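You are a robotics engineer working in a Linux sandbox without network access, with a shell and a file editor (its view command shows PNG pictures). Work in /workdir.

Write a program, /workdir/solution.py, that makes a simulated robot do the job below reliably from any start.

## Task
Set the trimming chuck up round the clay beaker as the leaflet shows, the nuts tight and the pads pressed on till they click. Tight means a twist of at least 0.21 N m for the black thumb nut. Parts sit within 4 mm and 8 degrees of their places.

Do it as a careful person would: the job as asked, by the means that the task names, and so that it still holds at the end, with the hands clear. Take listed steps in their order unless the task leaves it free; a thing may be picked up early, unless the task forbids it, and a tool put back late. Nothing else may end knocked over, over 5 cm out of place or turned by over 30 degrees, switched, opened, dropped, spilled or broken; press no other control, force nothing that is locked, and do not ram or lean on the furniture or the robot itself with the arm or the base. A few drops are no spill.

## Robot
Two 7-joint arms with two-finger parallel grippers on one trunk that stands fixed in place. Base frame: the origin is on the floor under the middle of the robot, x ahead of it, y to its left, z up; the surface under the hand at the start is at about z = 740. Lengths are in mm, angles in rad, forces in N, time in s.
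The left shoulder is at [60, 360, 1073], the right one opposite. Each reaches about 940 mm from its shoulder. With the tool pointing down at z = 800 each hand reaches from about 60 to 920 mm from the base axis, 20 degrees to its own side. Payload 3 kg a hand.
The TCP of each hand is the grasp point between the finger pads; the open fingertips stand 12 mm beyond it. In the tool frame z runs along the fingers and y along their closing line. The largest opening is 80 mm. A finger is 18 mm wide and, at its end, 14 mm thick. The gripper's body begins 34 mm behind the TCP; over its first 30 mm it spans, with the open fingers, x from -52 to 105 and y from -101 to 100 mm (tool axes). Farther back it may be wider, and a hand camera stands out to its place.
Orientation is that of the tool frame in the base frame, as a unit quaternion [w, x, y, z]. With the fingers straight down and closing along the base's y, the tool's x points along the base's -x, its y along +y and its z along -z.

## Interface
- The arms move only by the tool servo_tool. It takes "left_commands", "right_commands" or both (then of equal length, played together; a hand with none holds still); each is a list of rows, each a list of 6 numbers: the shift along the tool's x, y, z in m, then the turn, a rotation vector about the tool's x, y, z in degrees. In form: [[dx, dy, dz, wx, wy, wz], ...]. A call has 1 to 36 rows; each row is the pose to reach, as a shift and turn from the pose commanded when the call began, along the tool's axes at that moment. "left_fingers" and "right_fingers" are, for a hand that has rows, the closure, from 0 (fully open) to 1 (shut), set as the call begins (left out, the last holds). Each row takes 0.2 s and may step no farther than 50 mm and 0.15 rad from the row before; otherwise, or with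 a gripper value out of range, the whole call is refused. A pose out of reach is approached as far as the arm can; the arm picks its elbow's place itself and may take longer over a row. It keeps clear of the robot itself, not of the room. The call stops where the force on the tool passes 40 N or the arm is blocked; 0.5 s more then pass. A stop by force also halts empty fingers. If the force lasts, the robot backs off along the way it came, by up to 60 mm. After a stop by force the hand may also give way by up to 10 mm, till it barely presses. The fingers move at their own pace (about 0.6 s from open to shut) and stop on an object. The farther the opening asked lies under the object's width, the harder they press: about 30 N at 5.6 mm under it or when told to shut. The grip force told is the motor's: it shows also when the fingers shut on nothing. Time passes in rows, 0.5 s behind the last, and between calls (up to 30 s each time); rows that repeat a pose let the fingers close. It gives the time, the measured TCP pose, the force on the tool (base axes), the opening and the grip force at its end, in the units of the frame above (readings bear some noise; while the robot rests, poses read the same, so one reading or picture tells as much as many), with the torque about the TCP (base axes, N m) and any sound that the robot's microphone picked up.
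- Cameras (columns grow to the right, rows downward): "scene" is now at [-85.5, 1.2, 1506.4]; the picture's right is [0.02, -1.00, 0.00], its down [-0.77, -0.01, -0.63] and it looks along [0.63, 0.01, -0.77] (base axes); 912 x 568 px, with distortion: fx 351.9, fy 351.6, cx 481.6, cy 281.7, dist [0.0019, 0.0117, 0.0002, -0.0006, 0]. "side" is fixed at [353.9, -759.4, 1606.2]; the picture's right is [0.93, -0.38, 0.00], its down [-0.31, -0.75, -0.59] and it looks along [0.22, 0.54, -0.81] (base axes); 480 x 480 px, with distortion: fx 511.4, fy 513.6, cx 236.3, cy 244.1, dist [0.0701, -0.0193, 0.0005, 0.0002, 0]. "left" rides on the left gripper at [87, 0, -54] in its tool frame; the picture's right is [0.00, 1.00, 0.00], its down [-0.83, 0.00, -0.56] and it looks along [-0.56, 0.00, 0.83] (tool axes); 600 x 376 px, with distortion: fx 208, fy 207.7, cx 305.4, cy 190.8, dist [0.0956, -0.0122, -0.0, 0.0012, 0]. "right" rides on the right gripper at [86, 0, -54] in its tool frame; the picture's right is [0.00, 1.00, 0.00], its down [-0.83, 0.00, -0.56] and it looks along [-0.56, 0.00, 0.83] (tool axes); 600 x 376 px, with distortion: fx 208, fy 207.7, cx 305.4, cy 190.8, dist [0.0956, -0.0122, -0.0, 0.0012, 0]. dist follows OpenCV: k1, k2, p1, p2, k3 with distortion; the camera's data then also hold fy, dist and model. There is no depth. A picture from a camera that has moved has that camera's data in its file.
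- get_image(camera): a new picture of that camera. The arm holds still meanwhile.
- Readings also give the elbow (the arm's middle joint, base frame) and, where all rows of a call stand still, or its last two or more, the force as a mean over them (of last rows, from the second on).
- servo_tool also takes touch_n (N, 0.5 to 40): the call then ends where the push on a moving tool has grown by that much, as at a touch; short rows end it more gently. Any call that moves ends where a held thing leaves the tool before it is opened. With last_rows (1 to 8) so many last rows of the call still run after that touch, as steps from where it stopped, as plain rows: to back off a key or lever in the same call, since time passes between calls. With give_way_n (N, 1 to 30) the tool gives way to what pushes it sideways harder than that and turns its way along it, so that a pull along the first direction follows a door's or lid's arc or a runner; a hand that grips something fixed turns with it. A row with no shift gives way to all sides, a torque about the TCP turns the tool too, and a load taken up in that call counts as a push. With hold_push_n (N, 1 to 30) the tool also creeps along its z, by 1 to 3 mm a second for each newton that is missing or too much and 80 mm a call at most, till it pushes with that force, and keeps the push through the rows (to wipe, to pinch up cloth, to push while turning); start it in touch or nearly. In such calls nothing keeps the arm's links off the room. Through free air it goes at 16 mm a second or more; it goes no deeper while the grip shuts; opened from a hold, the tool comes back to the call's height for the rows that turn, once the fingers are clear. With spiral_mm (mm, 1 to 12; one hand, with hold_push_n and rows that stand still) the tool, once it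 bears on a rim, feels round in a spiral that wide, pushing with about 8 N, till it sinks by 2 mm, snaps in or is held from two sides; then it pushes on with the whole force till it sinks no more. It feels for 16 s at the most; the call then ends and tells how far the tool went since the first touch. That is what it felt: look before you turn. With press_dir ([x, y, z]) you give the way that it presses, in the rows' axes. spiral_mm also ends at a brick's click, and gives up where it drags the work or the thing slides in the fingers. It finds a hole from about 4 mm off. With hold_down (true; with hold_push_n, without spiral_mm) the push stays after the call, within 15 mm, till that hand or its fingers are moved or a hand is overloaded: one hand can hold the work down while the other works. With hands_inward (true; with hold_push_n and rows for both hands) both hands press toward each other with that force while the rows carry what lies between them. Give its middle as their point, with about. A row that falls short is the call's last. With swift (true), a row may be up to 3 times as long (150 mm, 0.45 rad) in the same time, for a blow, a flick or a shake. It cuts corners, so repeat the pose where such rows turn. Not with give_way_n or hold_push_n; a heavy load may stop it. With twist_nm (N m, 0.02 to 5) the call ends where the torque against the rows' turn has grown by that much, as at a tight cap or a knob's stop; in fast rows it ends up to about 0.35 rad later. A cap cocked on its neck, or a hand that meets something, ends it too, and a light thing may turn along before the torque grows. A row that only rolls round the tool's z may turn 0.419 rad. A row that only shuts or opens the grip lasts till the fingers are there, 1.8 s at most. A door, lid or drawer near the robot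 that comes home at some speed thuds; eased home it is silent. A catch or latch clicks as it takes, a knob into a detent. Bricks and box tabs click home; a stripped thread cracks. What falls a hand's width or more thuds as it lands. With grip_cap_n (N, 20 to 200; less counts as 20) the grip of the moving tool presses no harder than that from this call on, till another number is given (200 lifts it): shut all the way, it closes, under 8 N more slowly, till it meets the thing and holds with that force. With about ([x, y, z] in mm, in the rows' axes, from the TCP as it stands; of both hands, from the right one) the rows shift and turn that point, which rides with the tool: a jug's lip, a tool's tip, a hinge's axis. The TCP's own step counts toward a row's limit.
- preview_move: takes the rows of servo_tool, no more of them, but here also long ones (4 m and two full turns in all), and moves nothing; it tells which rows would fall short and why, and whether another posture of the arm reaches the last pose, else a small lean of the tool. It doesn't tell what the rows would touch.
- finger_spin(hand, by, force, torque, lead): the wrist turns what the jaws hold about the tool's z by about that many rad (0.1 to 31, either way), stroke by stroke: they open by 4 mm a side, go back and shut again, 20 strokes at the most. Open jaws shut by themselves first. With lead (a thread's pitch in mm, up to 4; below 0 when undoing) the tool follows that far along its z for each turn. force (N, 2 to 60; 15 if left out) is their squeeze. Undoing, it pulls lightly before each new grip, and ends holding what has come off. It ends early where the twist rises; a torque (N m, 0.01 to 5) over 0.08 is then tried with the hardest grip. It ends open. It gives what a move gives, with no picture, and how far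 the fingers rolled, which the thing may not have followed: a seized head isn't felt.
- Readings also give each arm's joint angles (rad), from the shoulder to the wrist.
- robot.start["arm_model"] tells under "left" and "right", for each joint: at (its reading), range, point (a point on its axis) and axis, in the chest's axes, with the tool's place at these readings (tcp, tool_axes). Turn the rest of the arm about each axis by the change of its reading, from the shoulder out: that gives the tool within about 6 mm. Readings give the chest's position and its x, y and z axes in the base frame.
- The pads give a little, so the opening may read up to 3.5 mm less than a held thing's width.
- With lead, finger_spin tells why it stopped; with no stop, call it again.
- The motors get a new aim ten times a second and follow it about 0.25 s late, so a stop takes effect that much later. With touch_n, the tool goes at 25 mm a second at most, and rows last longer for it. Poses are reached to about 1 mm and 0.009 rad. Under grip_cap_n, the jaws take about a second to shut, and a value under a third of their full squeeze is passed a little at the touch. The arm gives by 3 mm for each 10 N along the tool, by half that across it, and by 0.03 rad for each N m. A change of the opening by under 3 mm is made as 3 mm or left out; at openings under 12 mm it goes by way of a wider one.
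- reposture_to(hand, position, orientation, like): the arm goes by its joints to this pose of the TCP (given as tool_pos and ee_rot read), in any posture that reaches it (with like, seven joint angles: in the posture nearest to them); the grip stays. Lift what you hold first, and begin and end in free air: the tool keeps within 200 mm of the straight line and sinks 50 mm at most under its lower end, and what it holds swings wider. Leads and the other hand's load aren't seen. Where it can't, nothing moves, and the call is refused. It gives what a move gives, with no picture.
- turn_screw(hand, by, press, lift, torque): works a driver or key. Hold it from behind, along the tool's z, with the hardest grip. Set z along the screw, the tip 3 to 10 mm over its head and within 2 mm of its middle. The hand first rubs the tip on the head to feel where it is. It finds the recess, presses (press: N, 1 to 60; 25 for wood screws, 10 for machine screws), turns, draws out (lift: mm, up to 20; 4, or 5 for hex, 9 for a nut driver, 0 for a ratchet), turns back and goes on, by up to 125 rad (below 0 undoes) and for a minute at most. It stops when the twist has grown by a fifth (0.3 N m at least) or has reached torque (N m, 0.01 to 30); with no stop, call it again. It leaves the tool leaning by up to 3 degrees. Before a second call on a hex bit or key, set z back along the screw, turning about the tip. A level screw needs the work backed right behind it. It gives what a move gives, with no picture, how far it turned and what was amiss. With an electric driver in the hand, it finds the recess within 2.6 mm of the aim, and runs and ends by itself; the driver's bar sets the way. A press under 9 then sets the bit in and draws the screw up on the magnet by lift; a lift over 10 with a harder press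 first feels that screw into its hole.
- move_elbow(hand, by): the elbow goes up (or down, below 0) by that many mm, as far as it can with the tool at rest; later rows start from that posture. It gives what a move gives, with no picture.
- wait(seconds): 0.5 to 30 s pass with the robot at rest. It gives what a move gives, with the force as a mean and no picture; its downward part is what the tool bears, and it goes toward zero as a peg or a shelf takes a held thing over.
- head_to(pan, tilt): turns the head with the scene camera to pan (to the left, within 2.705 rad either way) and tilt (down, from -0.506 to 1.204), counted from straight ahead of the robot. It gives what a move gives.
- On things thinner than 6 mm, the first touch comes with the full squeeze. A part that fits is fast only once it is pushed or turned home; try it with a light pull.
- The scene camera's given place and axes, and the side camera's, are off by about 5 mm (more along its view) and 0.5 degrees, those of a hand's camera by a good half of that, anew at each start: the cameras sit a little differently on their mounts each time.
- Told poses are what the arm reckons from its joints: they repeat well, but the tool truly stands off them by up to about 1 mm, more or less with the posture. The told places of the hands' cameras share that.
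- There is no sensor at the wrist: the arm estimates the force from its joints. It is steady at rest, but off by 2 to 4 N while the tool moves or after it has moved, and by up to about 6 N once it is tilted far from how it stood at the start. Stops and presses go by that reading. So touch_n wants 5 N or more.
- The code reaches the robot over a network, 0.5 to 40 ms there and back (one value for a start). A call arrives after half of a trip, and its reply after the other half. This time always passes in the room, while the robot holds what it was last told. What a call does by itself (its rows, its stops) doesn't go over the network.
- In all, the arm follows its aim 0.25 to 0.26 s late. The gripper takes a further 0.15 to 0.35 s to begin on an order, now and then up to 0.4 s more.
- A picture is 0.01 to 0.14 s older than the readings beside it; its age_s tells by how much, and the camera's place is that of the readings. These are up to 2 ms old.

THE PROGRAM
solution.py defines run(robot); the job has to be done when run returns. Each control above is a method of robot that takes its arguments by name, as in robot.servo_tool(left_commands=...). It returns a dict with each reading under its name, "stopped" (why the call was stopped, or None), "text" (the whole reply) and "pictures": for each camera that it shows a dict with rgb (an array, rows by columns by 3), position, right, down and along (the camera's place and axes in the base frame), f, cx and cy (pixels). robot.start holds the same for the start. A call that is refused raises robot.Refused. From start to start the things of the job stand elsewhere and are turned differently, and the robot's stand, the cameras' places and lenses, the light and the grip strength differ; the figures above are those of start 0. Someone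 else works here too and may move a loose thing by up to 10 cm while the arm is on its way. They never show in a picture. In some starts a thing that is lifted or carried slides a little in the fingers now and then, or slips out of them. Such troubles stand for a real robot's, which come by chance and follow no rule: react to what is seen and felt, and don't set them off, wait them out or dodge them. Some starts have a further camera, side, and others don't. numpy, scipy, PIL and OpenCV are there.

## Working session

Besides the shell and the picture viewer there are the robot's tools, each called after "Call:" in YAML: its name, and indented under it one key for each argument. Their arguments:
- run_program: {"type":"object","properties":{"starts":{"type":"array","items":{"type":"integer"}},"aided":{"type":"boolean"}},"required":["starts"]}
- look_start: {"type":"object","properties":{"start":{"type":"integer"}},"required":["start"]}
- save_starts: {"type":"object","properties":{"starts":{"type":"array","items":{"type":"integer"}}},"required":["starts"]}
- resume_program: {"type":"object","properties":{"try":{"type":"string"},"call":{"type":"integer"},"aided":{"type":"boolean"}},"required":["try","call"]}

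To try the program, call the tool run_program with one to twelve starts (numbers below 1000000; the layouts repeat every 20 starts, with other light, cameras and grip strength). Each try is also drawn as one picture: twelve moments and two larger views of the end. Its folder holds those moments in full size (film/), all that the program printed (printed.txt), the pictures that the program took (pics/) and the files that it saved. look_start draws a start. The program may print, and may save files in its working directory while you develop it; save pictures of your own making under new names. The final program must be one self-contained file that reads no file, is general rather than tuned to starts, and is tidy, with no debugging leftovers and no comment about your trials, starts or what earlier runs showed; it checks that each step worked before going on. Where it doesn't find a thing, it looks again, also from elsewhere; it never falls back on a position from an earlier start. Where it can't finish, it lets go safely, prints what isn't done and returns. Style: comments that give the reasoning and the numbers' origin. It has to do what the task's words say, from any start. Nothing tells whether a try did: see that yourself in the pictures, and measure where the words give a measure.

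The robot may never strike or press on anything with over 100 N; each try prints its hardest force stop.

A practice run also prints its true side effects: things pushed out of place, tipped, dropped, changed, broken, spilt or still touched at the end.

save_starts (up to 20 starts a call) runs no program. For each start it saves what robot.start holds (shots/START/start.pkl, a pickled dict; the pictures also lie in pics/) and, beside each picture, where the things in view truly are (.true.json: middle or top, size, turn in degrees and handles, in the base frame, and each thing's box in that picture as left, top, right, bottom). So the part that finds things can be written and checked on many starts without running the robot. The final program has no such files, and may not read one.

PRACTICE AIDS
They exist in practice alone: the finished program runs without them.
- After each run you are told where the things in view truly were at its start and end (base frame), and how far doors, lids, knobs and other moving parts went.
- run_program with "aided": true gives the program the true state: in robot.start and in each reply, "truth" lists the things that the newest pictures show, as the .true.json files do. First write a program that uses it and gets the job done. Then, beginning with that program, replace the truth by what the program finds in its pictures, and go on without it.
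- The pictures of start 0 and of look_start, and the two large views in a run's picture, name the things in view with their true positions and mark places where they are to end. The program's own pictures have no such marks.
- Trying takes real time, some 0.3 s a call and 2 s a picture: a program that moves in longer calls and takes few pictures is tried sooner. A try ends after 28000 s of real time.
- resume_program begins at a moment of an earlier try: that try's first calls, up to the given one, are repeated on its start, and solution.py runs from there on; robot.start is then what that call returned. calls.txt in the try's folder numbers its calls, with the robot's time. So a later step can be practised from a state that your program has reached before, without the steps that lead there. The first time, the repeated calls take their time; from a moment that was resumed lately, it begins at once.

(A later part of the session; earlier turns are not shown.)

```bash
cd /workdir && ls && wc -l src/*.py
```

```text
ba.py
build.py
col.py
collect.py
crops.py
data
dbg.py
dev.py
exp1.py
exp2.py
exp3.py
fit0.py
keep
lib0.py
meas.py
mont.py
pics
py
rep.py
runs
shim.py
shots
shp.py
slip.py
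solution.py
src
start0
t_cache.py
t_find.py
t_plan.py
t_plate.py
tmp
vw.py
   268 src/10_geometry.py
   121 src/20_parts.py
   261 src/30_vision.py
   182 src/40_arm.py
   335 src/50_finding.py
   270 src/60_planning.py
   140 src/70_looking.py
   385 src/80_job.py
  1962 total
```

```bash
cd /workdir && cat src/80_job.py
```

```text
# ----------------------------------------------------------------------------
# The job
# ----------------------------------------------------------------------------

class Place:
    """Where a part goes: its pose on a host, and how far over that its foot first meets something."""

    def __init__(self, kind, host, local, depth):
        self.kind, self.host, self.local, self.depth = kind, host, local, depth

    @property
    def frame(self):
        """The part comes straight down to the mouth, even where the host leans a little."""
        mouth = to_world(self.host.frame, self.local[:3, 3] + self.depth * Z)
        return pose(mouth - self.depth * Z, turn(Z, heading(self.host.frame[:3, 0])) @ self.local[:3, :3])

    def holds(self, part):
        """Every place guides its part, so one that is close by, upright and at the right height is in it."""
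        off = (part.frame - self.frame)[:3, 3]
        return abs(off[2]) < 3 and np.linalg.norm(off) < 6 and angle(part.axis, Z) < 8


THREAD_PITCH, THREAD_LENGTH = 1.25, 7.0  # a nut drops over the stud's tip, and is then screwed down this far
TWIST_PER_DEGREE = 1 / np.degrees(0.03)  # N m for each degree by which the wrist gives way
# How far the play in its seat lets a fitted part shift (mm) and turn (degrees), about the base axes.
PLAY = {JAW: ((1, 1, 0.2), (0.2, 0.2, 1.5)), POST: ((1.5, 1.5, 0.3), (2, 2, 0.1)), PAD: ((2, 2, 1), (2, 2, 0.1)),
        BEAKER: ((1.5, 1.5, 0.5), (1, 1, 0.1)), SPINNER: ((1.5, 1.5, 0.7), (1, 1, 0.1))}
SNUG = (0.7, 0.7, 1), (1.5, 1.5, 0.1)


def centred_hold(tool, part):
    """The part's pose in the tool frame once the pads have squared it to themselves and pushed it to the middle."""
    local = inverse(tool) @ part.frame
    across = local[:3, np.abs(local[1, :3]).argmax()] if part.kind is JAW else unit(Y - local[:3, 2] * local[1, 2])
    local = pose(rotation=swing(across * np.sign(across[1]), Y)) @ local
    return shifted(local, -local[1, 3] * Y)


class Job(Lookout):

    def set_up_chuck(self):
        """The leaflet's steps 2 to 10. Heights count from the plate: mat 12, jaw 18, washer 4, beaker 82 to its recess."""
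        self.get_bearings()
        self.persist(self.secure_beaker)
        plate = self.bench.plate
        # The far station leaves the least choice of grips, so it gets the first choice of parts.
        stations = sorted(STATIONS, key=lambda station: -(plate.frame @ station)[0, 0])

        def on_pin(kind, height, depth=None):
            return Place(kind, plate, pose((SEAT + height) * Z), depth or PIN_HEIGHT - SEAT - height)

        def on_studs(kind, height, hole=0.0):
            return [Place(kind, plate, station @ pose((STUD_CIRCLE - hole, 0, SEAT + height)), STUD_HEIGHT - SEAT - height)
                    for station in stations]

        self.fit_part(on_pin(MAT, 0))
        self.fit_part(on_pin(CONE, 12))
        jaws = [self.fit_part(place) for place in on_studs(JAW, 0, JAW_STUD_HOLE)]
        for place in on_studs(WASHER, 18):
            self.fit_part(place)
        for place in on_studs(NUT, 22 + THREAD_LENGTH):
            self.persist(self.tighten, self.fit_part(place), place)
        posts = [self.fit_part(Place(POST, jaw, pose(JAW_POST_HOLE * X), 18)) for jaw in jaws]
        for post in posts:
            self.persist(self.click_home, self.fit_part(Place(PAD, post, pose(55 * Z), 15)))
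        beaker = self.fit_part(on_pin(BEAKER, 12, depth=68))  # the pads' tops are the first that it could meet
        self.fit_part(Place(SPINNER, beaker, pose(82 * Z), 6))

    def persist(self, step, *arguments):
        """Repeats a step till it gives a result. After a mishap the hands are emptied and lost parts are sought."""
        troubled = False
        for _ in range(20):
            try:
                if troubled:
                    self.empty_hands()
                    self.take_stock()
                    troubled = False
                if result := step(*arguments):
                    return result
            except (Mishap, self.robot.Refused) as mishap:
                print(f'Trying again: {mishap}.')
                troubled = True
        raise Unfinished('a step has not come off in twenty moves')

    def secure_beaker(self):
        """A beaker that stands over the board's edge may topple and roll off the bench, so it is moved in at once."""
        for part in list(self.bench.loose):
            on_table = self.bench.ground(part.skin) < BOARD_TOP
            if part.kind is BEAKER and part.axis[2] > 0.7 and 0.1 < on_table.mean() < 0.9:
                if plan := next(plans_to_shift(self.bench, self.arms, part, [np.eye(3)], shunned=[self.bench.plate]), None):
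                    self.take(plan)
                    self.lay_down(plan)
        return True

    def fit_part(self, place):
        return self.persist(self.move_toward, place)

    def move_toward(self, place):
        """One move with a part: to the place, which gives the fitted part, or one that makes that possible."""
        bench, kind = self.bench, place.kind
        parts = [body for body in bench.loose if body.kind is kind]
        if not parts:
            self.take_stock()
            parts = [body for body in bench.loose if body.kind is kind]
        if not parts:
            raise Unfinished(f'no {kind.name} is to be found')
        for part in filter(place.holds, parts):
            bench.loose.remove(part)
            bench.fitted.append(part)
            return part
        # One that has fallen on the chuck would be in the way of the others.
        parts = [part for part in parts if bench.ground(part.middle) > PLATE_TOP] or parts
        plans = [plan for part in parts if (plan := plan_either_way(bench, self.arms, part, place.frame))]
        if plans:
            plan = min(plans, key=lambda plan: plan.cost)
            spin = inverse(place.frame) @ plan.frame
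            self.take(plan)
            self.put(plan.arm, place, spin)
            return self.confirm(plan.arm, place)
        plan = next(plans_to_prepare(bench, self.arms, parts, place.frame), None)
        if plan is None:
            raise Unfinished(f'the {kind.name} can not be gripped where it lies')
        self.take(plan)
        self.lay_down(plan)
        return None

    def take(self, plan):
        """Picks a part up, after a last look at whether it is still there."""
        arm, part, kind = plan.arm, plan.part, plan.part.kind
        back = unit(Z - plan.pick[:3, 1] * plan.pick[2, 1])  # upward between the pads
        above = (part.skin[:, 2].max() + 24 - plan.pick[2, 3]) * back
        view, others = self.look_from(arm, shifted(plan.pick, above), plan.opening), self.bench.things(part)
        seen = fit(part, [view], springs((1.5, 1.5, 0.3), (0.7, 0.7, 2)), others)
        expected = Body(part.shape, part.frame)
        if Search(self.bench, kind, [view], others, part.middle[2]).score(seen, [view]) < part.least_score:
            self.inspect(part)
            if part not in self.bench.loose or np.linalg.norm(part.middle - expected.middle) > 2.5:
                raise Mishap(f'the {kind.name} is not where it was')
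            seen = part
            self.travel(arm, shifted(plan.pick, above), plan.opening)
        pick, part.frame = seen.frame @ inverse(expected.frame) @ plan.pick, seen.frame

        arm.trim(shifted(pick, above - 6 * back))
        touched = arm.play(arm.path(arm.tool, pick, 5), touch_n=9)
        arrived = np.linalg.norm((arm.tool - pick)[:3, 3]) < 3
        if arrived:
            if not touched:
                arm.trim(pick)
            arm.grip(0, grip_cap_n=20 if kind is BEAKER else 200)  # the beaker is of unfired clay
        # The opening reads up to 3.5 mm under the width of what is held, and rubber gives 3 mm more.
        if not arrived or not -2 < width_of(part) - arm.opening < (7.5 if kind is PAD else 4.5):
            self.bench.failed_picks.append(pick)
            arm.grip(plan.opening)
            arm.lift(above[2])
            self.inspect(part)
            raise Mishap(f'the fingers did not get round the {kind.name}')
        self.bench.loose.remove(part)
        arm.load = Body(part.shape, centred_hold(arm.tool, part), kind)
        for either in self.arms:
            either.heard.clear()
        arm.lift(26)

    def look_at_chuck(self, arm, *more):
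        """A picture in which the plate, and the fitted parts named, are measured anew."""
        bench, view = self.bench, arm.look()
        screens = bench.things(bench.plate) + ([arm.held()] if arm.load else [])
        stiffness = springs((2, 2, 0.5), (0.1, 0.1, 1))
        plate = fit(bench.plate, [view], stiffness, screens)
        if agreement(plate, [view], screens) < 0.3:
            far = fit(bench.plate, [view], springs((10, 10, 0.5), (0.1, 0.1, 5)), screens, reaches=(14, 9, 6, 4, 3, 2, 1.3, 1))
            plate = max(plate, far, key=lambda body: agreement(body, [view], screens))
        bench.move_plate(plate.frame)
        for body in more:
            if body in bench.fitted:
                others = [other for other in screens + [bench.plate] if other is not body]
                body.frame = fit(body, [view], springs(*PLAY.get(body.kind, SNUG)), others).frame
        return view

    def measure_hold(self, arm, view):
        """The part may have slid down or swung between the pads, but it can't have moved across them."""
        held, across = arm.held(), view.tool[:3, 1]
        if held.kind is PAD:  # the rubber gives in the grip
            held.shape = Shape(Squashed(*PAD.shape.solids, arm.load.frame[1, :3], min(arm.opening / PAD.width, 1)))
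        down = unit(across * across[2] - Z)
        stiffness = springs((0.8, 0.5, 1.2), (0.5, 2, 0.5), np.column_stack([np.cross(across, down), across, down]))
        best = fit(held, [view], stiffness)
        starts = [Body(held.shape, moved(held.frame, np.r_[slide * down, swung * across], view.tool[:3, 3]), held.kind)
                  for slide in np.arange(0, 13, 2) for swung in (-18, -12, -6, 0, 6, 12, 18)]
        starts.sort(key=lambda body: -agreement(body, [view], coarse=True, slack=1.5))
        rival = max((fit(body, [view], stiffness, reaches=(2, 1.3, 1)) for body in starts[:6]),
                    key=lambda body: agreement(body, [view]))
        if agreement(rival, [view]) > agreement(best, [view]) + 0.07:
            best = rival
        holds = arm.load.frame, inverse(view.tool) @ best.frame
        if np.linalg.norm((best.frame - held.frame)[:3, 3]) > 1:
            # An edge behind the part may pass for its own, so such a change must show against another background too.
            arm.lift(10)
            arm.play([arm.tool])
            view = arm.look()
            before, after = (agreement(Body(held.shape, view.tool @ hold), [view]) for hold in holds)
            if after < before + 0.05:
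                return
        arm.load.frame = holds[1]

    def put(self, arm, place, spin=np.eye(4)):
        """Brings the held part down to the place and lets it go."""
        def goal(height):
            return shifted(place.frame @ spin @ inverse(arm.load.frame), height * Z)

        over = goal(place.depth + 16)
        try:
            self.travel(arm, over)
            self.lower(arm, place, goal)
        except Slipped:
            if np.linalg.norm((arm.tool - over)[:2, 3]) > 8:  # else it may well have dropped home
                raise
        arm.load = None
        arm.grip(place.kind.width + RELEASE)
        arm.lift(30)

    def lower(self, arm, place, goal):
        """Aims by the hand's camera and feels the part home. `goal` gives the tool's pose for a height over the place."""
        def left():
            return arm.tool[2, 3] - goal(0)[2, 3]

        # The fingertips may land first; from up to 7 mm the part then drops home by itself.
        home = min(7.5, max(place.depth / 2, 3))
        for _ in range(5):
            for _ in range(3):
                arm.play([arm.tool])
                self.measure_hold(arm, self.look_at_chuck(arm, place.host))
                if np.linalg.norm(strain_of(arm.tool, goal(place.depth + 4), np.zeros(3))) < 2.5:
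                    break
                arm.move(goal(place.depth + 4), row_shift=6)
            arm.trim(goal(place.depth + 3))
            before = np.inf
            while before - 2 > left() > 1:  # a press varies in pace and drifts aside, so it is renewed while it makes way
                before = left()
                arm.press(goal(before), 7, before / 10 + 1.5)
            if left() > home and place.depth:
                arm.press(arm.tool, 8, 7, spiral_mm=3)
            if left() < home:
                return
            arm.lift(max(place.depth + 8 - left(), 5))
        raise Mishap(f'the {place.kind.name} does not go home')

    def confirm(self, arm, place):
        """Looks whether the part that has just left the fingers sits in its place, and gives it if so."""
        kind = place.kind
        arm.play([arm.tool] * 2, min(kind.width + 25, FULL_OPENING))
        view, others = self.look_at_chuck(arm), self.bench.things()
        stiffness = springs(*PLAY.get(kind, SNUG))
        bodies = [fit(Body(kind.shape, shifted(place.frame, height * Z), kind), [view], stiffness, others)
                  for height in np.arange(0, place.depth + 4, 3.5)]
        scores = [agreement(body, [view], others) - 0.08 * (index > 0) for index, body in enumerate(bodies)]
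        part = bodies[np.argmax(scores)]
        if max(scores) < 0.42 or not place.holds(part):  # a part gives 0.45 or more, a vacant place about 0.2
            self.bench.loose.append(bodies[0])
            self.inspect(*bodies)
            raise Mishap(f'the {kind.name} is not plainly in its place')
        self.bench.fitted.append(part)
        return part

    def lay_down(self, plan):
        part = Body(plan.part.shape, plan.frame, plan.part.kind)
        self.put(plan.arm, Place(part.kind, Body(None, np.eye(4)), plan.frame, 0))
        self.bench.loose.append(part)
        self.inspect(part)

    def empty_hands(self):
        for arm in self.arms:
            if arm.tool[2, 3] < self.OVER_ALL:
                arm.lift(20)
            if arm.load:
                part = arm.held()
                plan = next(plans_to_lay_down(self.bench, arm, part, arm.tool, arm.opening, [np.eye(3), turn(Y, 90)],
                                              free_spots(self.bench, part, ())), None)
                if plan is None:
                    raise Unfinished(f'there is no room to put the {part.kind.name} down')
                self.lay_down(plan)

    def tighten(self, nut, place):
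        """Screws the nut down stroke by stroke, till the wrist's give shows that it is tight."""
        def foot():
            return shifted(place.frame, -THREAD_LENGTH * Z)[:3, 3]

        strokes = plan_strokes(self.bench, self.arms, nut, foot())
        if strokes is None:
            raise Unfinished('no hand can turn the thumb nut')
        arm, pitch, first, last = strokes
        opened = NUT.width + 10

        def grip_at(yaw, sunk=0.0):
            return nut_grip(foot() - sunk * Z, yaw, pitch)

        def yaw_now():
            return first + (heading(arm.tool[:3, 1]) - 90 - first + 260) % 360 - 260

        def let_go():
            """Opens, goes back to the stroke's beginning, and gives the twist that the wrist sprang back from."""
            loaded = yaw_now()
            arm.grip(opened)
            sprung = loaded - yaw_now()
            arm.play([grip_at(yaw) for yaw in np.linspace(yaw_now(), first, int(abs(first - yaw_now()) / 8) + 2)[1:]])
            return sprung * TWIST_PER_DEGREE

        def take_hold():
            arm.trim(grip_at(first))
            arm.grip(0, grip_cap_n=200)
            if not -4.5 < arm.opening - NUT.width < 2:
                arm.grip(opened)
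                raise Mishap('the fingers missed the thumb nut')

        self.travel(arm, grip_at(first, -30), opened)
        arm.play([arm.tool])
        self.look_at_chuck(arm)
        arm.move(grip_at(first), row_shift=5, touch_n=9)
        turned, whole = 0, 360 * THREAD_LENGTH / THREAD_PITCH
        while turned < 2 * whole:
            take_hold()
            yaws = np.arange(first - 8, last - 1, -8)
            # Half a millimetre of push helps the thread to catch.
            stopped = arm.play([grip_at(yaw, 0.5 + THREAD_PITCH * (first - yaw) / 360) for yaw in yaws], twist_nm=0.3)
            turned += first - yaw_now()
            let_go()
            if stopped or turned > 1.1 * whole:
                take_hold()
                lags = [0.0]
                while lags[-1] - min(lags) < 0.65 and yaw_now() > max(last, first - 60):
                    before = yaw_now()
                    arm.play([pose(arm.tool[:3, 3], turn(Z, -3) @ arm.tool[:3, :3])] * 2)
                    lags.append(lags[-1] + 3 - (before - yaw_now()))
                turned += first - yaw_now()
                if let_go() > 0.28:
                    break
        else:
            arm.lift(30)
            raise Mishap('the thumb nut does not get tight')
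        arm.lift(30)
        arm.play([arm.tool] * 2, 60)
        view, others = self.look_at_chuck(arm), self.bench.things(nut)
        bodies = [fit(Body(NUT.shape, pose(foot() + height * Z), NUT), [view], springs(*SNUG), others) for height in (0, 3, 6)]
        nut.frame = max(bodies, key=lambda body: agreement(body, [view], others)).frame
        if nut.frame[2, 3] > foot()[2] + 2.5:
            raise Mishap('the thumb nut is stiff before it is down')
        return True

    def click_home(self, pad):
        """Presses the pad down with shut fingertips, harder and harder till it clicks. That may take 25 N."""
        def clicked():
            return any('snap' in sound or 'click' in sound for arm in self.arms for sound in arm.heard)

        if not clicked():
            arm, tool = plan_push(self.bench, self.arms, pad.top)
            self.travel(arm, shifted(tool, 20 * Z), 0)
            arm.move(shifted(tool, 4 * Z), row_shift=6)
            arm.trim(shifted(tool, 2 * Z))
            for force in (14, 20, 25, 30, 30):
                if not clicked():
                    arm.press(arm.tool, force, 3)
            arm.lift(25)
        if not clicked():
            raise Mishap('the pad has not clicked')
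        return True

    def finish(self):
        self.empty_hands()
        for arm in self.arms:
            self.park(arm)


def run(robot):
    job = Job(robot)
    try:
        job.set_up_chuck()
        print('The chuck is set up.')
    except (Unfinished, Mishap, robot.Refused) as reason:
        fitted = collections.Counter(body.kind.name for body in job.bench.fitted) if job.bench else {}
        print(f'Not finished: {reason}. Fitted so far: {dict(fitted)}.')
    try:
        job.finish()
    except (Unfinished, Mishap, robot.Refused) as reason:
        print(f'The hands could not be cleared: {reason}.')
```

```bash
cd /workdir && cat src/10_geometry.py src/20_parts.py
```

```text
import collections
import functools
import itertools

import cv2
import numpy as np
from scipy import linalg, ndimage, spatial, stats
from scipy.spatial.transform import Rotation

# ----------------------------------------------------------------------------
# Geometry. Lengths are in mm, angles in degrees; a pose is a 4 x 4 matrix.
# ----------------------------------------------------------------------------

X, Y, Z = np.eye(3)


def unit(v):
    return v / np.maximum(np.linalg.norm(v, axis=-1, keepdims=True), 1e-9)


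def turn(axis, degrees=1.0):
    """Rotation matrix about the axis by its length times the angle."""
    return Rotation.from_rotvec(np.radians(degrees) * np.asarray(axis, float)).as_matrix()


def turn_vector(matrix):
    return np.degrees(Rotation.from_matrix(matrix).as_rotvec())


def angle(a, b):
    return np.degrees(np.arccos(np.clip(np.sum(unit(a) * unit(b), -1), -1, 1)))


def heading(v):
    return np.degrees(np.arctan2(v[..., 1], v[..., 0]))


def swing(a, b):
    """The shortest rotation that takes direction a to direction b."""
    axis = np.cross(a, b)
    if np.linalg.norm(axis) < 1e-6:
        axis = np.cross(a, X if abs(a[0]) < 0.9 else Y)
    return turn(unit(axis), angle(a, b))


def pose(position=(0, 0, 0), rotation=np.eye(3)):
    result = np.eye(4)
    result[:3, :3], result[:3, 3] = rotation, position
    return result


def shifted(frame, by):
    return pose(frame[:3, 3] + by, frame[:3, :3])


def inverse(frame):
    return pose(-frame[:3, 3] @ frame[:3, :3], frame[:3, :3].T)


def to_world(frame, points):
    return np.asarray(points) @ frame[:3, :3].T + frame[:3, 3]


def to_local(frame, points):
    return (np.asarray(points) - frame[:3, 3]) @ frame[:3, :3]


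def steps(start, end, spacing):
    """Points in the middles of equal pieces of a line."""
    start, end = np.asarray(start, float), np.asarray(end, float)
    count = max(1, int(round(np.linalg.norm(end - start) / spacing + 0.03)))
    return start + (np.arange(count)[:, None] + 0.5) / count * (end - start)


# An edge is kept as samples: point, tangent, the normals of its two faces, and its kind.
# A smooth edge shows only where it is the outline, a crease also where both faces are seen.
SMOOTH, CREASE = 0, 1


def edge_samples(points, tangent, first, second, kind):
    columns = [np.broadcast_to(c, points.shape) for c in (points, tangent, first, second)]
    return np.column_stack(columns + [np.full(len(points), kind)])


class Lathe:
    """A solid of revolution; its outline is a list of (radius, height), counter-clockwise."""

    GRID, MARGIN = 0.25, 12.0

    def __init__(self, outline, at=(0, 0, 0)):
        self.outline, self.at = np.array(outline, float), np.array(at, float)
        radius, heights = self.outline[:, 0].max(), self.outline[:, 1]
        self.low = self.at + (-radius, -radius, heights.min())
        self.high = self.at + (radius, radius, heights.max())
        self.table = None

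    def edges(self, spacing, facets):
        start, end = self.outline, np.roll(self.outline, -1, 0)
        normals = unit((end - start)[:, ::-1] * (1, -1))

        def ring(rz, phi):
            return np.stack([rz[0] * np.cos(phi), rz[0] * np.sin(phi), rz[1] + 0 * phi], -1)

        found = []
        for i, corner in enumerate(start):
            if corner[0] > 0:
                count = max(12, int(round(2 * np.pi * corner[0] / spacing)))
                phi = np.arange(count) * 2 * np.pi / count
                kind = CREASE if angle(normals[i - 1], normals[i]) > 25 else SMOOTH
                found.append(edge_samples(self.at + ring(corner, phi), ring((1, 0), phi + np.pi / 2),
                                          ring(normals[i - 1], phi), ring(normals[i], phi), kind))
            if normals[i, 0] > 0.3:
                half = np.pi / facets
                phi = np.arange(facets) * 2 * half
                for rz in steps(corner, end[i], spacing):
                    found.append(edge_samples(self.at + ring(rz, phi), ring(unit(end[i] - corner), phi),
                                              ring(normals[i], phi - half), ring(normals[i], phi + half), SMOOTH))
        return np.vstack(found)

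    def distance(self, points):
        """Signed distance, looked up in a table over radius and height."""
        origin = np.array([0, self.outline[:, 1].min() - self.MARGIN])
        if self.table is None:
            corners = (self.outline - origin) / self.GRID
            inside = np.zeros((corners.max(0) + self.MARGIN / self.GRID).astype(int)[::-1], np.uint8)
            cv2.fillPoly(inside, [np.round(corners).astype(np.int32)], 1)
            self.table = self.GRID * (ndimage.distance_transform_edt(1 - inside)
                                      - np.maximum(ndimage.distance_transform_edt(inside) - 1, 0))
        p = points - self.at
        cell = np.stack([p[..., 2] - origin[1], np.hypot(p[..., 0], p[..., 1])], -1) / self.GRID
        held = np.clip(np.round(cell), 0, np.array(self.table.shape) - 1)
        index = held.astype(int)
        return np.where(np.abs(cell - held).max(-1) > 1,
                        self.MARGIN + self.GRID * np.linalg.norm(cell - held, axis=-1),
                        self.table[index[..., 0], index[..., 1]])


class Block:
    """A box between two corners, in a frame of its own. Bores (x, radius) run along its z."""

    def __init__(self, low, high, frame=np.eye(4), bores=()):
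        low, high = np.minimum(low, high), np.maximum(low, high)
        self.half, self.frame, self.bores = (high - low) / 2, frame @ pose((low + high) / 2), bores
        self.bore_origin = -(low + high) / 2 * X
        corners = to_world(self.frame, self.half * list(itertools.product((-1, 1), repeat=3)))
        self.low, self.high = corners.min(0), corners.max(0)

    def edges(self, spacing, facets):
        found = []
        for along, a, b in ((X, Y, Z), (Y, Z, X), (Z, X, Y)):
            for first, second in itertools.product((a, -a), (b, -b)):
                middle, reach = (first + second) * self.half, along * self.half
                found.append(edge_samples(steps(middle - reach, middle + reach, spacing), along, first, second, CREASE))
        for (x, radius), face in itertools.product(self.bores, (Z, -Z)):
            phi = np.arange(facets // 2) * 4 * np.pi / facets
            out = np.column_stack([np.cos(phi), np.sin(phi), 0 * phi])
            rim = self.bore_origin + x * X + radius * out + face * self.half
            found.append(edge_samples(rim, np.cross(Z, out), face, face, CREASE))
        found = np.vstack(found)
        found[:, :12] = (found[:, :12].reshape(-1, 3) @ self.frame[:3, :3].T).reshape(-1, 12)
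        found[:, :3] += self.frame[:3, 3]
        return found

    def distance(self, points):
        p = to_local(self.frame, points)
        over = np.abs(p) - self.half
        result = np.linalg.norm(np.maximum(over, 0), axis=-1) + np.minimum(over.max(-1), 0)
        for x, radius in self.bores:
            result = np.maximum(result, radius - np.hypot(p[..., 0] - self.bore_origin[0] - x, p[..., 1]))
        return result

    def skin(self, spacing):
        """Points all over the surface."""
        axes = [np.linspace(-h, h, int(np.ceil(2 * h / spacing)) + 1) for h in self.half]
        points = np.stack(np.meshgrid(*axes), -1).reshape(-1, 3)
        return to_world(self.frame, points[(np.abs(points) > self.half - 1e-6).any(1)])


class Squashed:
    """A solid, narrowed along a direction to a share of its width."""

    def __init__(self, solid, direction, share):
        self.solid, self.low, self.high = solid, solid.low, solid.high
        self.matrix = np.eye(3) - (1 - share) * np.outer(direction, direction)

    def edges(self, spacing, facets):
        found = self.solid.edges(spacing, facets)
        return np.column_stack([found[:, :3] @ self.matrix, found[:, 3:]])

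    def distance(self, points):
        return self.solid.distance(points @ np.linalg.inv(self.matrix))


class Heap:
    """Something crumpled, known only by the cells of a level grid that it covers. It rises from its border."""

    def __init__(self, grid, covered, slope):
        self.low, self.cell = grid[0, 0], grid[1, 0, 0] - grid[0, 0, 0]
        self.heights = slope * self.cell * ndimage.distance_transform_edt(covered)
        self.high = grid[-1, -1] + self.heights.max() * Z

    def distance(self, points):
        p = points - self.low
        i, j = (np.clip(np.round(p[..., k] / self.cell), 0, self.heights.shape[k] - 1).astype(int) for k in (0, 1))
        return np.where(self.heights[i, j] > 0, p[..., 2] - self.heights[i, j], np.inf)


class Shape:
    """A union of solids, with samples of its edges for fitting it to pictures."""

    def __init__(self, *solids, spacing=1.5):
        self.solids, self.spacing = solids, spacing
        self.low, self.high = np.min([s.low for s in solids], 0), np.max([s.high for s in solids], 0)
        self.middle, self.radius = (self.low + self.high) / 2, np.linalg.norm(self.high - self.low) / 2
        self.sampled = {}

    def edges(self, coarse=False):
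        if coarse not in self.sampled:
            spacing, facets = (2 * self.spacing, 24) if coarse else (self.spacing, 60)
            self.sampled[coarse] = np.vstack([s.edges(spacing, facets) for s in self.solids])
        return self.sampled[coarse]

    def hulls(self):
        """For each solid, the points that span it."""
        clouds = [solid.edges(self.spacing, 12)[:, :3] for solid in self.solids]
        return [cloud[spatial.ConvexHull(cloud).vertices] for cloud in clouds]

    def distance(self, points):
        return np.min([s.distance(points) for s in self.solids], 0)


class Body:
    """A shape somewhere in the room."""

    def __init__(self, shape, frame, kind=None):
        self.shape, self.frame, self.kind = shape, frame, kind
        self.least_score = 0.42  # what pictures must give for it to count as still there

    @property
    def middle(self):
        return to_world(self.frame, self.shape.middle)

    @property
    def axis(self):
        return self.frame[:3, 2]

    @property
    def skin(self):
        return to_world(self.frame, self.shape.edges(coarse=True)[:, :3])

    @property
    def top(self):
        """The middle of its upper face, if it stands upright."""
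        return to_world(self.frame, self.shape.high[2] * Z)

    def distance(self, points, within=np.inf):
        """Signed distance of the points; those clearly farther off than `within` get that value."""
        local = to_local(self.frame, points)
        near = ((local > self.shape.low - within) & (local < self.shape.high + within)).all(-1)
        result = np.full(local.shape[:-1], float(within))
        if near.any():
            result[near] = np.minimum(self.shape.distance(local[near]), within)
        return result


def clearance(points, bodies, within=15.0):
    return min([body.distance(points, within).min() for body in bodies], default=within)


# ----------------------------------------------------------------------------
# The kit and the gripper, as measured in pictures.
# A part's origin is the middle of its foot, and its z points up once it is set up.
# ----------------------------------------------------------------------------

TABLE_TOP, BOARD_TOP, PLATE_TOP = 740.0, 752.0, 780.7
SEAT = 1.3  # parts come to rest this far above the plate's top as the cameras see it
STUD_CIRCLE, STUD_HEIGHT, PIN_HEIGHT = 94.3, 44.5, 30.2
JAW_STUD_HOLE, JAW_POST_HOLE = 22.5, -29.1
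STATIONS = [pose(rotation=turn(Z, degrees)) for degrees in (0, 120, 240)]


def lathe(*outline):
    return Shape(Lathe(outline))


def rod(radius, height, at=(0, 0, 0)):
    return Lathe([(0, 0), (radius, 0), (radius, height - 1), (radius - 1, height), (0, height)], at)


PINS = [rod(4, PIN_HEIGHT)] + [rod(3.9, STUD_HEIGHT, to_world(station, STUD_CIRCLE * X)) for station in STATIONS]
RAILS = [Block((45.9, side * 15.4, 0), (109.6, side * 18, 5), station) for station in STATIONS for side in (1, -1)]
PINS_AND_RAILS = Shape(*PINS, *RAILS)
PLATE = Shape(Lathe([(0, -11.4), (120, -11.4), (120, 0), (0, 0)]), *PINS, *RAILS, spacing=3)


def ramp(value, low, high):
    return np.clip((value - low) / (high - low), 0, 1)


# How well a pixel fits a colour, from 0 to 1. Red and yellow are log ratios of red to green and of green
# to blue, with the plate as white (the bench's wood has about 0.17 and 0.22); light is the log ratio to the wood.
COLOURS = {
    'blue': lambda red, yellow, light: ramp(-yellow, 0.1, 0.3) * ramp(-red, 0, 0.15),
    'red': lambda red, yellow, light: ramp(red, 0.5, 0.7),
    'orange': lambda red, yellow, light: ramp(red, 0.35, 0.5),
    'brass': lambda red, yellow, light: ramp(yellow - red, 0.45, 0.7),
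    'tan': lambda red, yellow, light: (ramp(red + yellow, 0.55, 0.72) * ramp(-red, -0.7, -0.55)
                                       * ramp(red - yellow, -0.9, -0.7)),
    'grey': lambda red, yellow, light: ramp(-red - yellow, -0.27, -0.15) * ramp(yellow, -0.25, -0.12),
    'black': lambda red, yellow, light: COLOURS['grey'](red, yellow, light) * ramp(-light, -0.1, 0.2),
    'white': lambda red, yellow, light: np.maximum(ramp(-red - yellow, -0.42, -0.25) * ramp(light, 0.15, 0.4),
                                                   COLOURS['grey'](red, yellow, light) * ramp(light, -0.5, -0.2)),
}


class Kind:
    """A kind of part. The fingers hold it by a band of heights, where it is widest, with the TCP at one of `grips`."""

    def __init__(self, name, count, colour, shape, width, band, grips, reversible=False):
        self.name, self.count, self.colour, self.shape = name, count, colour, shape
        self.width, self.band, self.grips, self.reversible = width, band, grips, reversible
        self.shade = 'grey' if colour in ('black', 'white') else colour  # what its colour may be taken for


MAT = Kind('cork mat', 1, 'tan', lathe((4.6, 0), (28.8, 0), (28.8, 11), (4.6, 11)),
           width=58, band=(0, 12), grips=(14,), reversible=True)
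CONE = Kind('cone', 1, 'tan', lathe((4.5, 0), (22.5, 0), (22.5, 12), (15.5, 36.8), (4.5, 36.8)),
            width=45, band=(0, 13), grips=(15,))
JAW = Kind('jaw', 3, 'blue',
           Shape(Block((-40.5, -14, 0), (40.5, 14, 17.6), bores=((JAW_POST_HOLE, 5.3), (JAW_STUD_HOLE, 4.6)))),
           width=28, band=(0, 18), grips=(18.5,), reversible=True)
WASHER = Kind('washer', 3, 'white', lathe((5.1, 0), (12, 0), (12, 3.4), (5.1, 3.4)),
              width=24, band=(0, 4), grips=(10.5, 8), reversible=True)
NUT = Kind('thumb nut', 3, 'black', lathe((3.9, 0), (8.5, 0), (8.5, 5.8), (14.7, 5.8), (14.7, 16.7), (3.9, 16.7)),
           width=29, band=(6, 17), grips=(15,))
POST = Kind('post', 3, 'grey', lathe((0, 0), (3.8, 0), (4.85, 1.2), (4.85, 68.8), (3.8, 70), (0, 70)),
            width=10, band=(1, 69), grips=(58, 65, 46, 35, 24, 12, 5), reversible=True)
PAD = Kind('pad', 3, 'red',
           lathe((5.5, 0), (10, 0), (11.45, 0.8), (11.45, 21.9), (9.3, 26.1), (0, 26.1), (0, 16), (5.5, 16)),
           width=23, band=(1, 22), grips=(16, 22))
BEAKER = Kind('beaker', 1, 'grey',
              lathe((24.5, 0), (28.8, 0), (28.8, 76), (22, 88), (16.3, 88), (16.3, 82), (0, 82), (0, 76), (24.5, 72)),
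              width=57.5, band=(0, 76), grips=(80, 68))
SPINNER = Kind('spinner', 1, 'brass',
               lathe((0, 0), (14.1, 0), (14.1, 16.3), (12.6, 19.4), (7.9, 19.4), (6.5, 17.4), (0, 17.4)),
               width=28, band=(0, 16), grips=(19,))
STEEL = POST, WASHER

# The table and the kit's board, round the plate's middle, with the rack for the posts and the pegs for the washers.
TABLE_LOW, TABLE_HIGH = np.array([-220, -675]), np.array([550, 675])
BOARD_LOW, BOARD_HIGH = np.array([-180, -370]), np.array([140, 370])
RACK_HOLES = [(90, y, 0) for y in (-190, -245, -300)]
PEGS = [(15, y, 0) for y in (-170, -220, -270)]
RACK = Shape(Block((-324, -110, 0), (-166, -70, 22), pose(rotation=turn(Z, 90)), [(y, 5.5) for _, y, _ in RACK_HOLES]))
PEG = lathe((0, 0), (7, 0), (7, 12), (3.5, 12), (3.5, 19), (0, 19))
# The leaflet is an A3 card that leans back by 34 degrees; the block is a little larger and steeper.
LEAFLET = Shape(Block((0, -225, 0), (40, 225, 315), pose(rotation=turn(Y, 31))), spacing=50)


@functools.cache
def fingers(opening):
    """Both fingers in the tool frame: the pads, and the shanks that splay out behind them."""
    pieces = ((9, 0, 14, -7, 12), (10, 4, 22, -20, -7), (11, 10, 27, -36, -20))
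    return Shape(*[Block((-x, side * (opening / 2 + inner), back), (x, side * (opening / 2 + outer), front))
                   for x, inner, outer, back, front in pieces for side in (1, -1)])


# The gripper's body, the box on its back, the camera, its stalk and the wrist's flange.
HAND = Shape(Block((-24, -102, -60), (24, 102, -34)), Block((-31, -102, -113), (31, 102, -60)),
             Block((-52, -17, -84), (-25, 17, -47)),
             Block((-14, -21, -14), (14, 21, 14), pose((95, 0, -67), turn(Y, -34))),
             Block((-40, -12, -8), (30, 12, 8), pose((62, 0, -82), turn(Y, -25))),
             Block((-42, -42, -160), (42, 42, -113)))
HAND_SKIN = np.vstack([block.skin(9) for block in HAND.solids])


@functools.cache
def finger_skin(opening):
    return np.vstack([block.skin(4.7) for block in fingers(opening).solids])


def finger_edges(opening):
    """The lines on the finger pads that the hand's own camera sees clearly, as edge samples."""
    lines = (((8.54, 1.5, 9.72), (8.54, 12, 9.72)), ((-8.54, 3, -5.56), (-8.54, 7, -5.56)),
             ((8.54, 9.46, -2.5), (8.54, 9.46, 10.5)), ((-7, 8.2, -5.56), (7, 8.2, -5.56)),
             ((8.54, 14.5, -2.5), (8.54, 14.3, 10.5)))
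    ends = [(np.array(line) + opening / 2 * Y) * (1, side, 1) for line in lines for side in (1, -1)]
    return np.vstack([edge_samples(np.linspace(a, b, 10), unit(b - a), X, X, CREASE) for a, b in ends])
```

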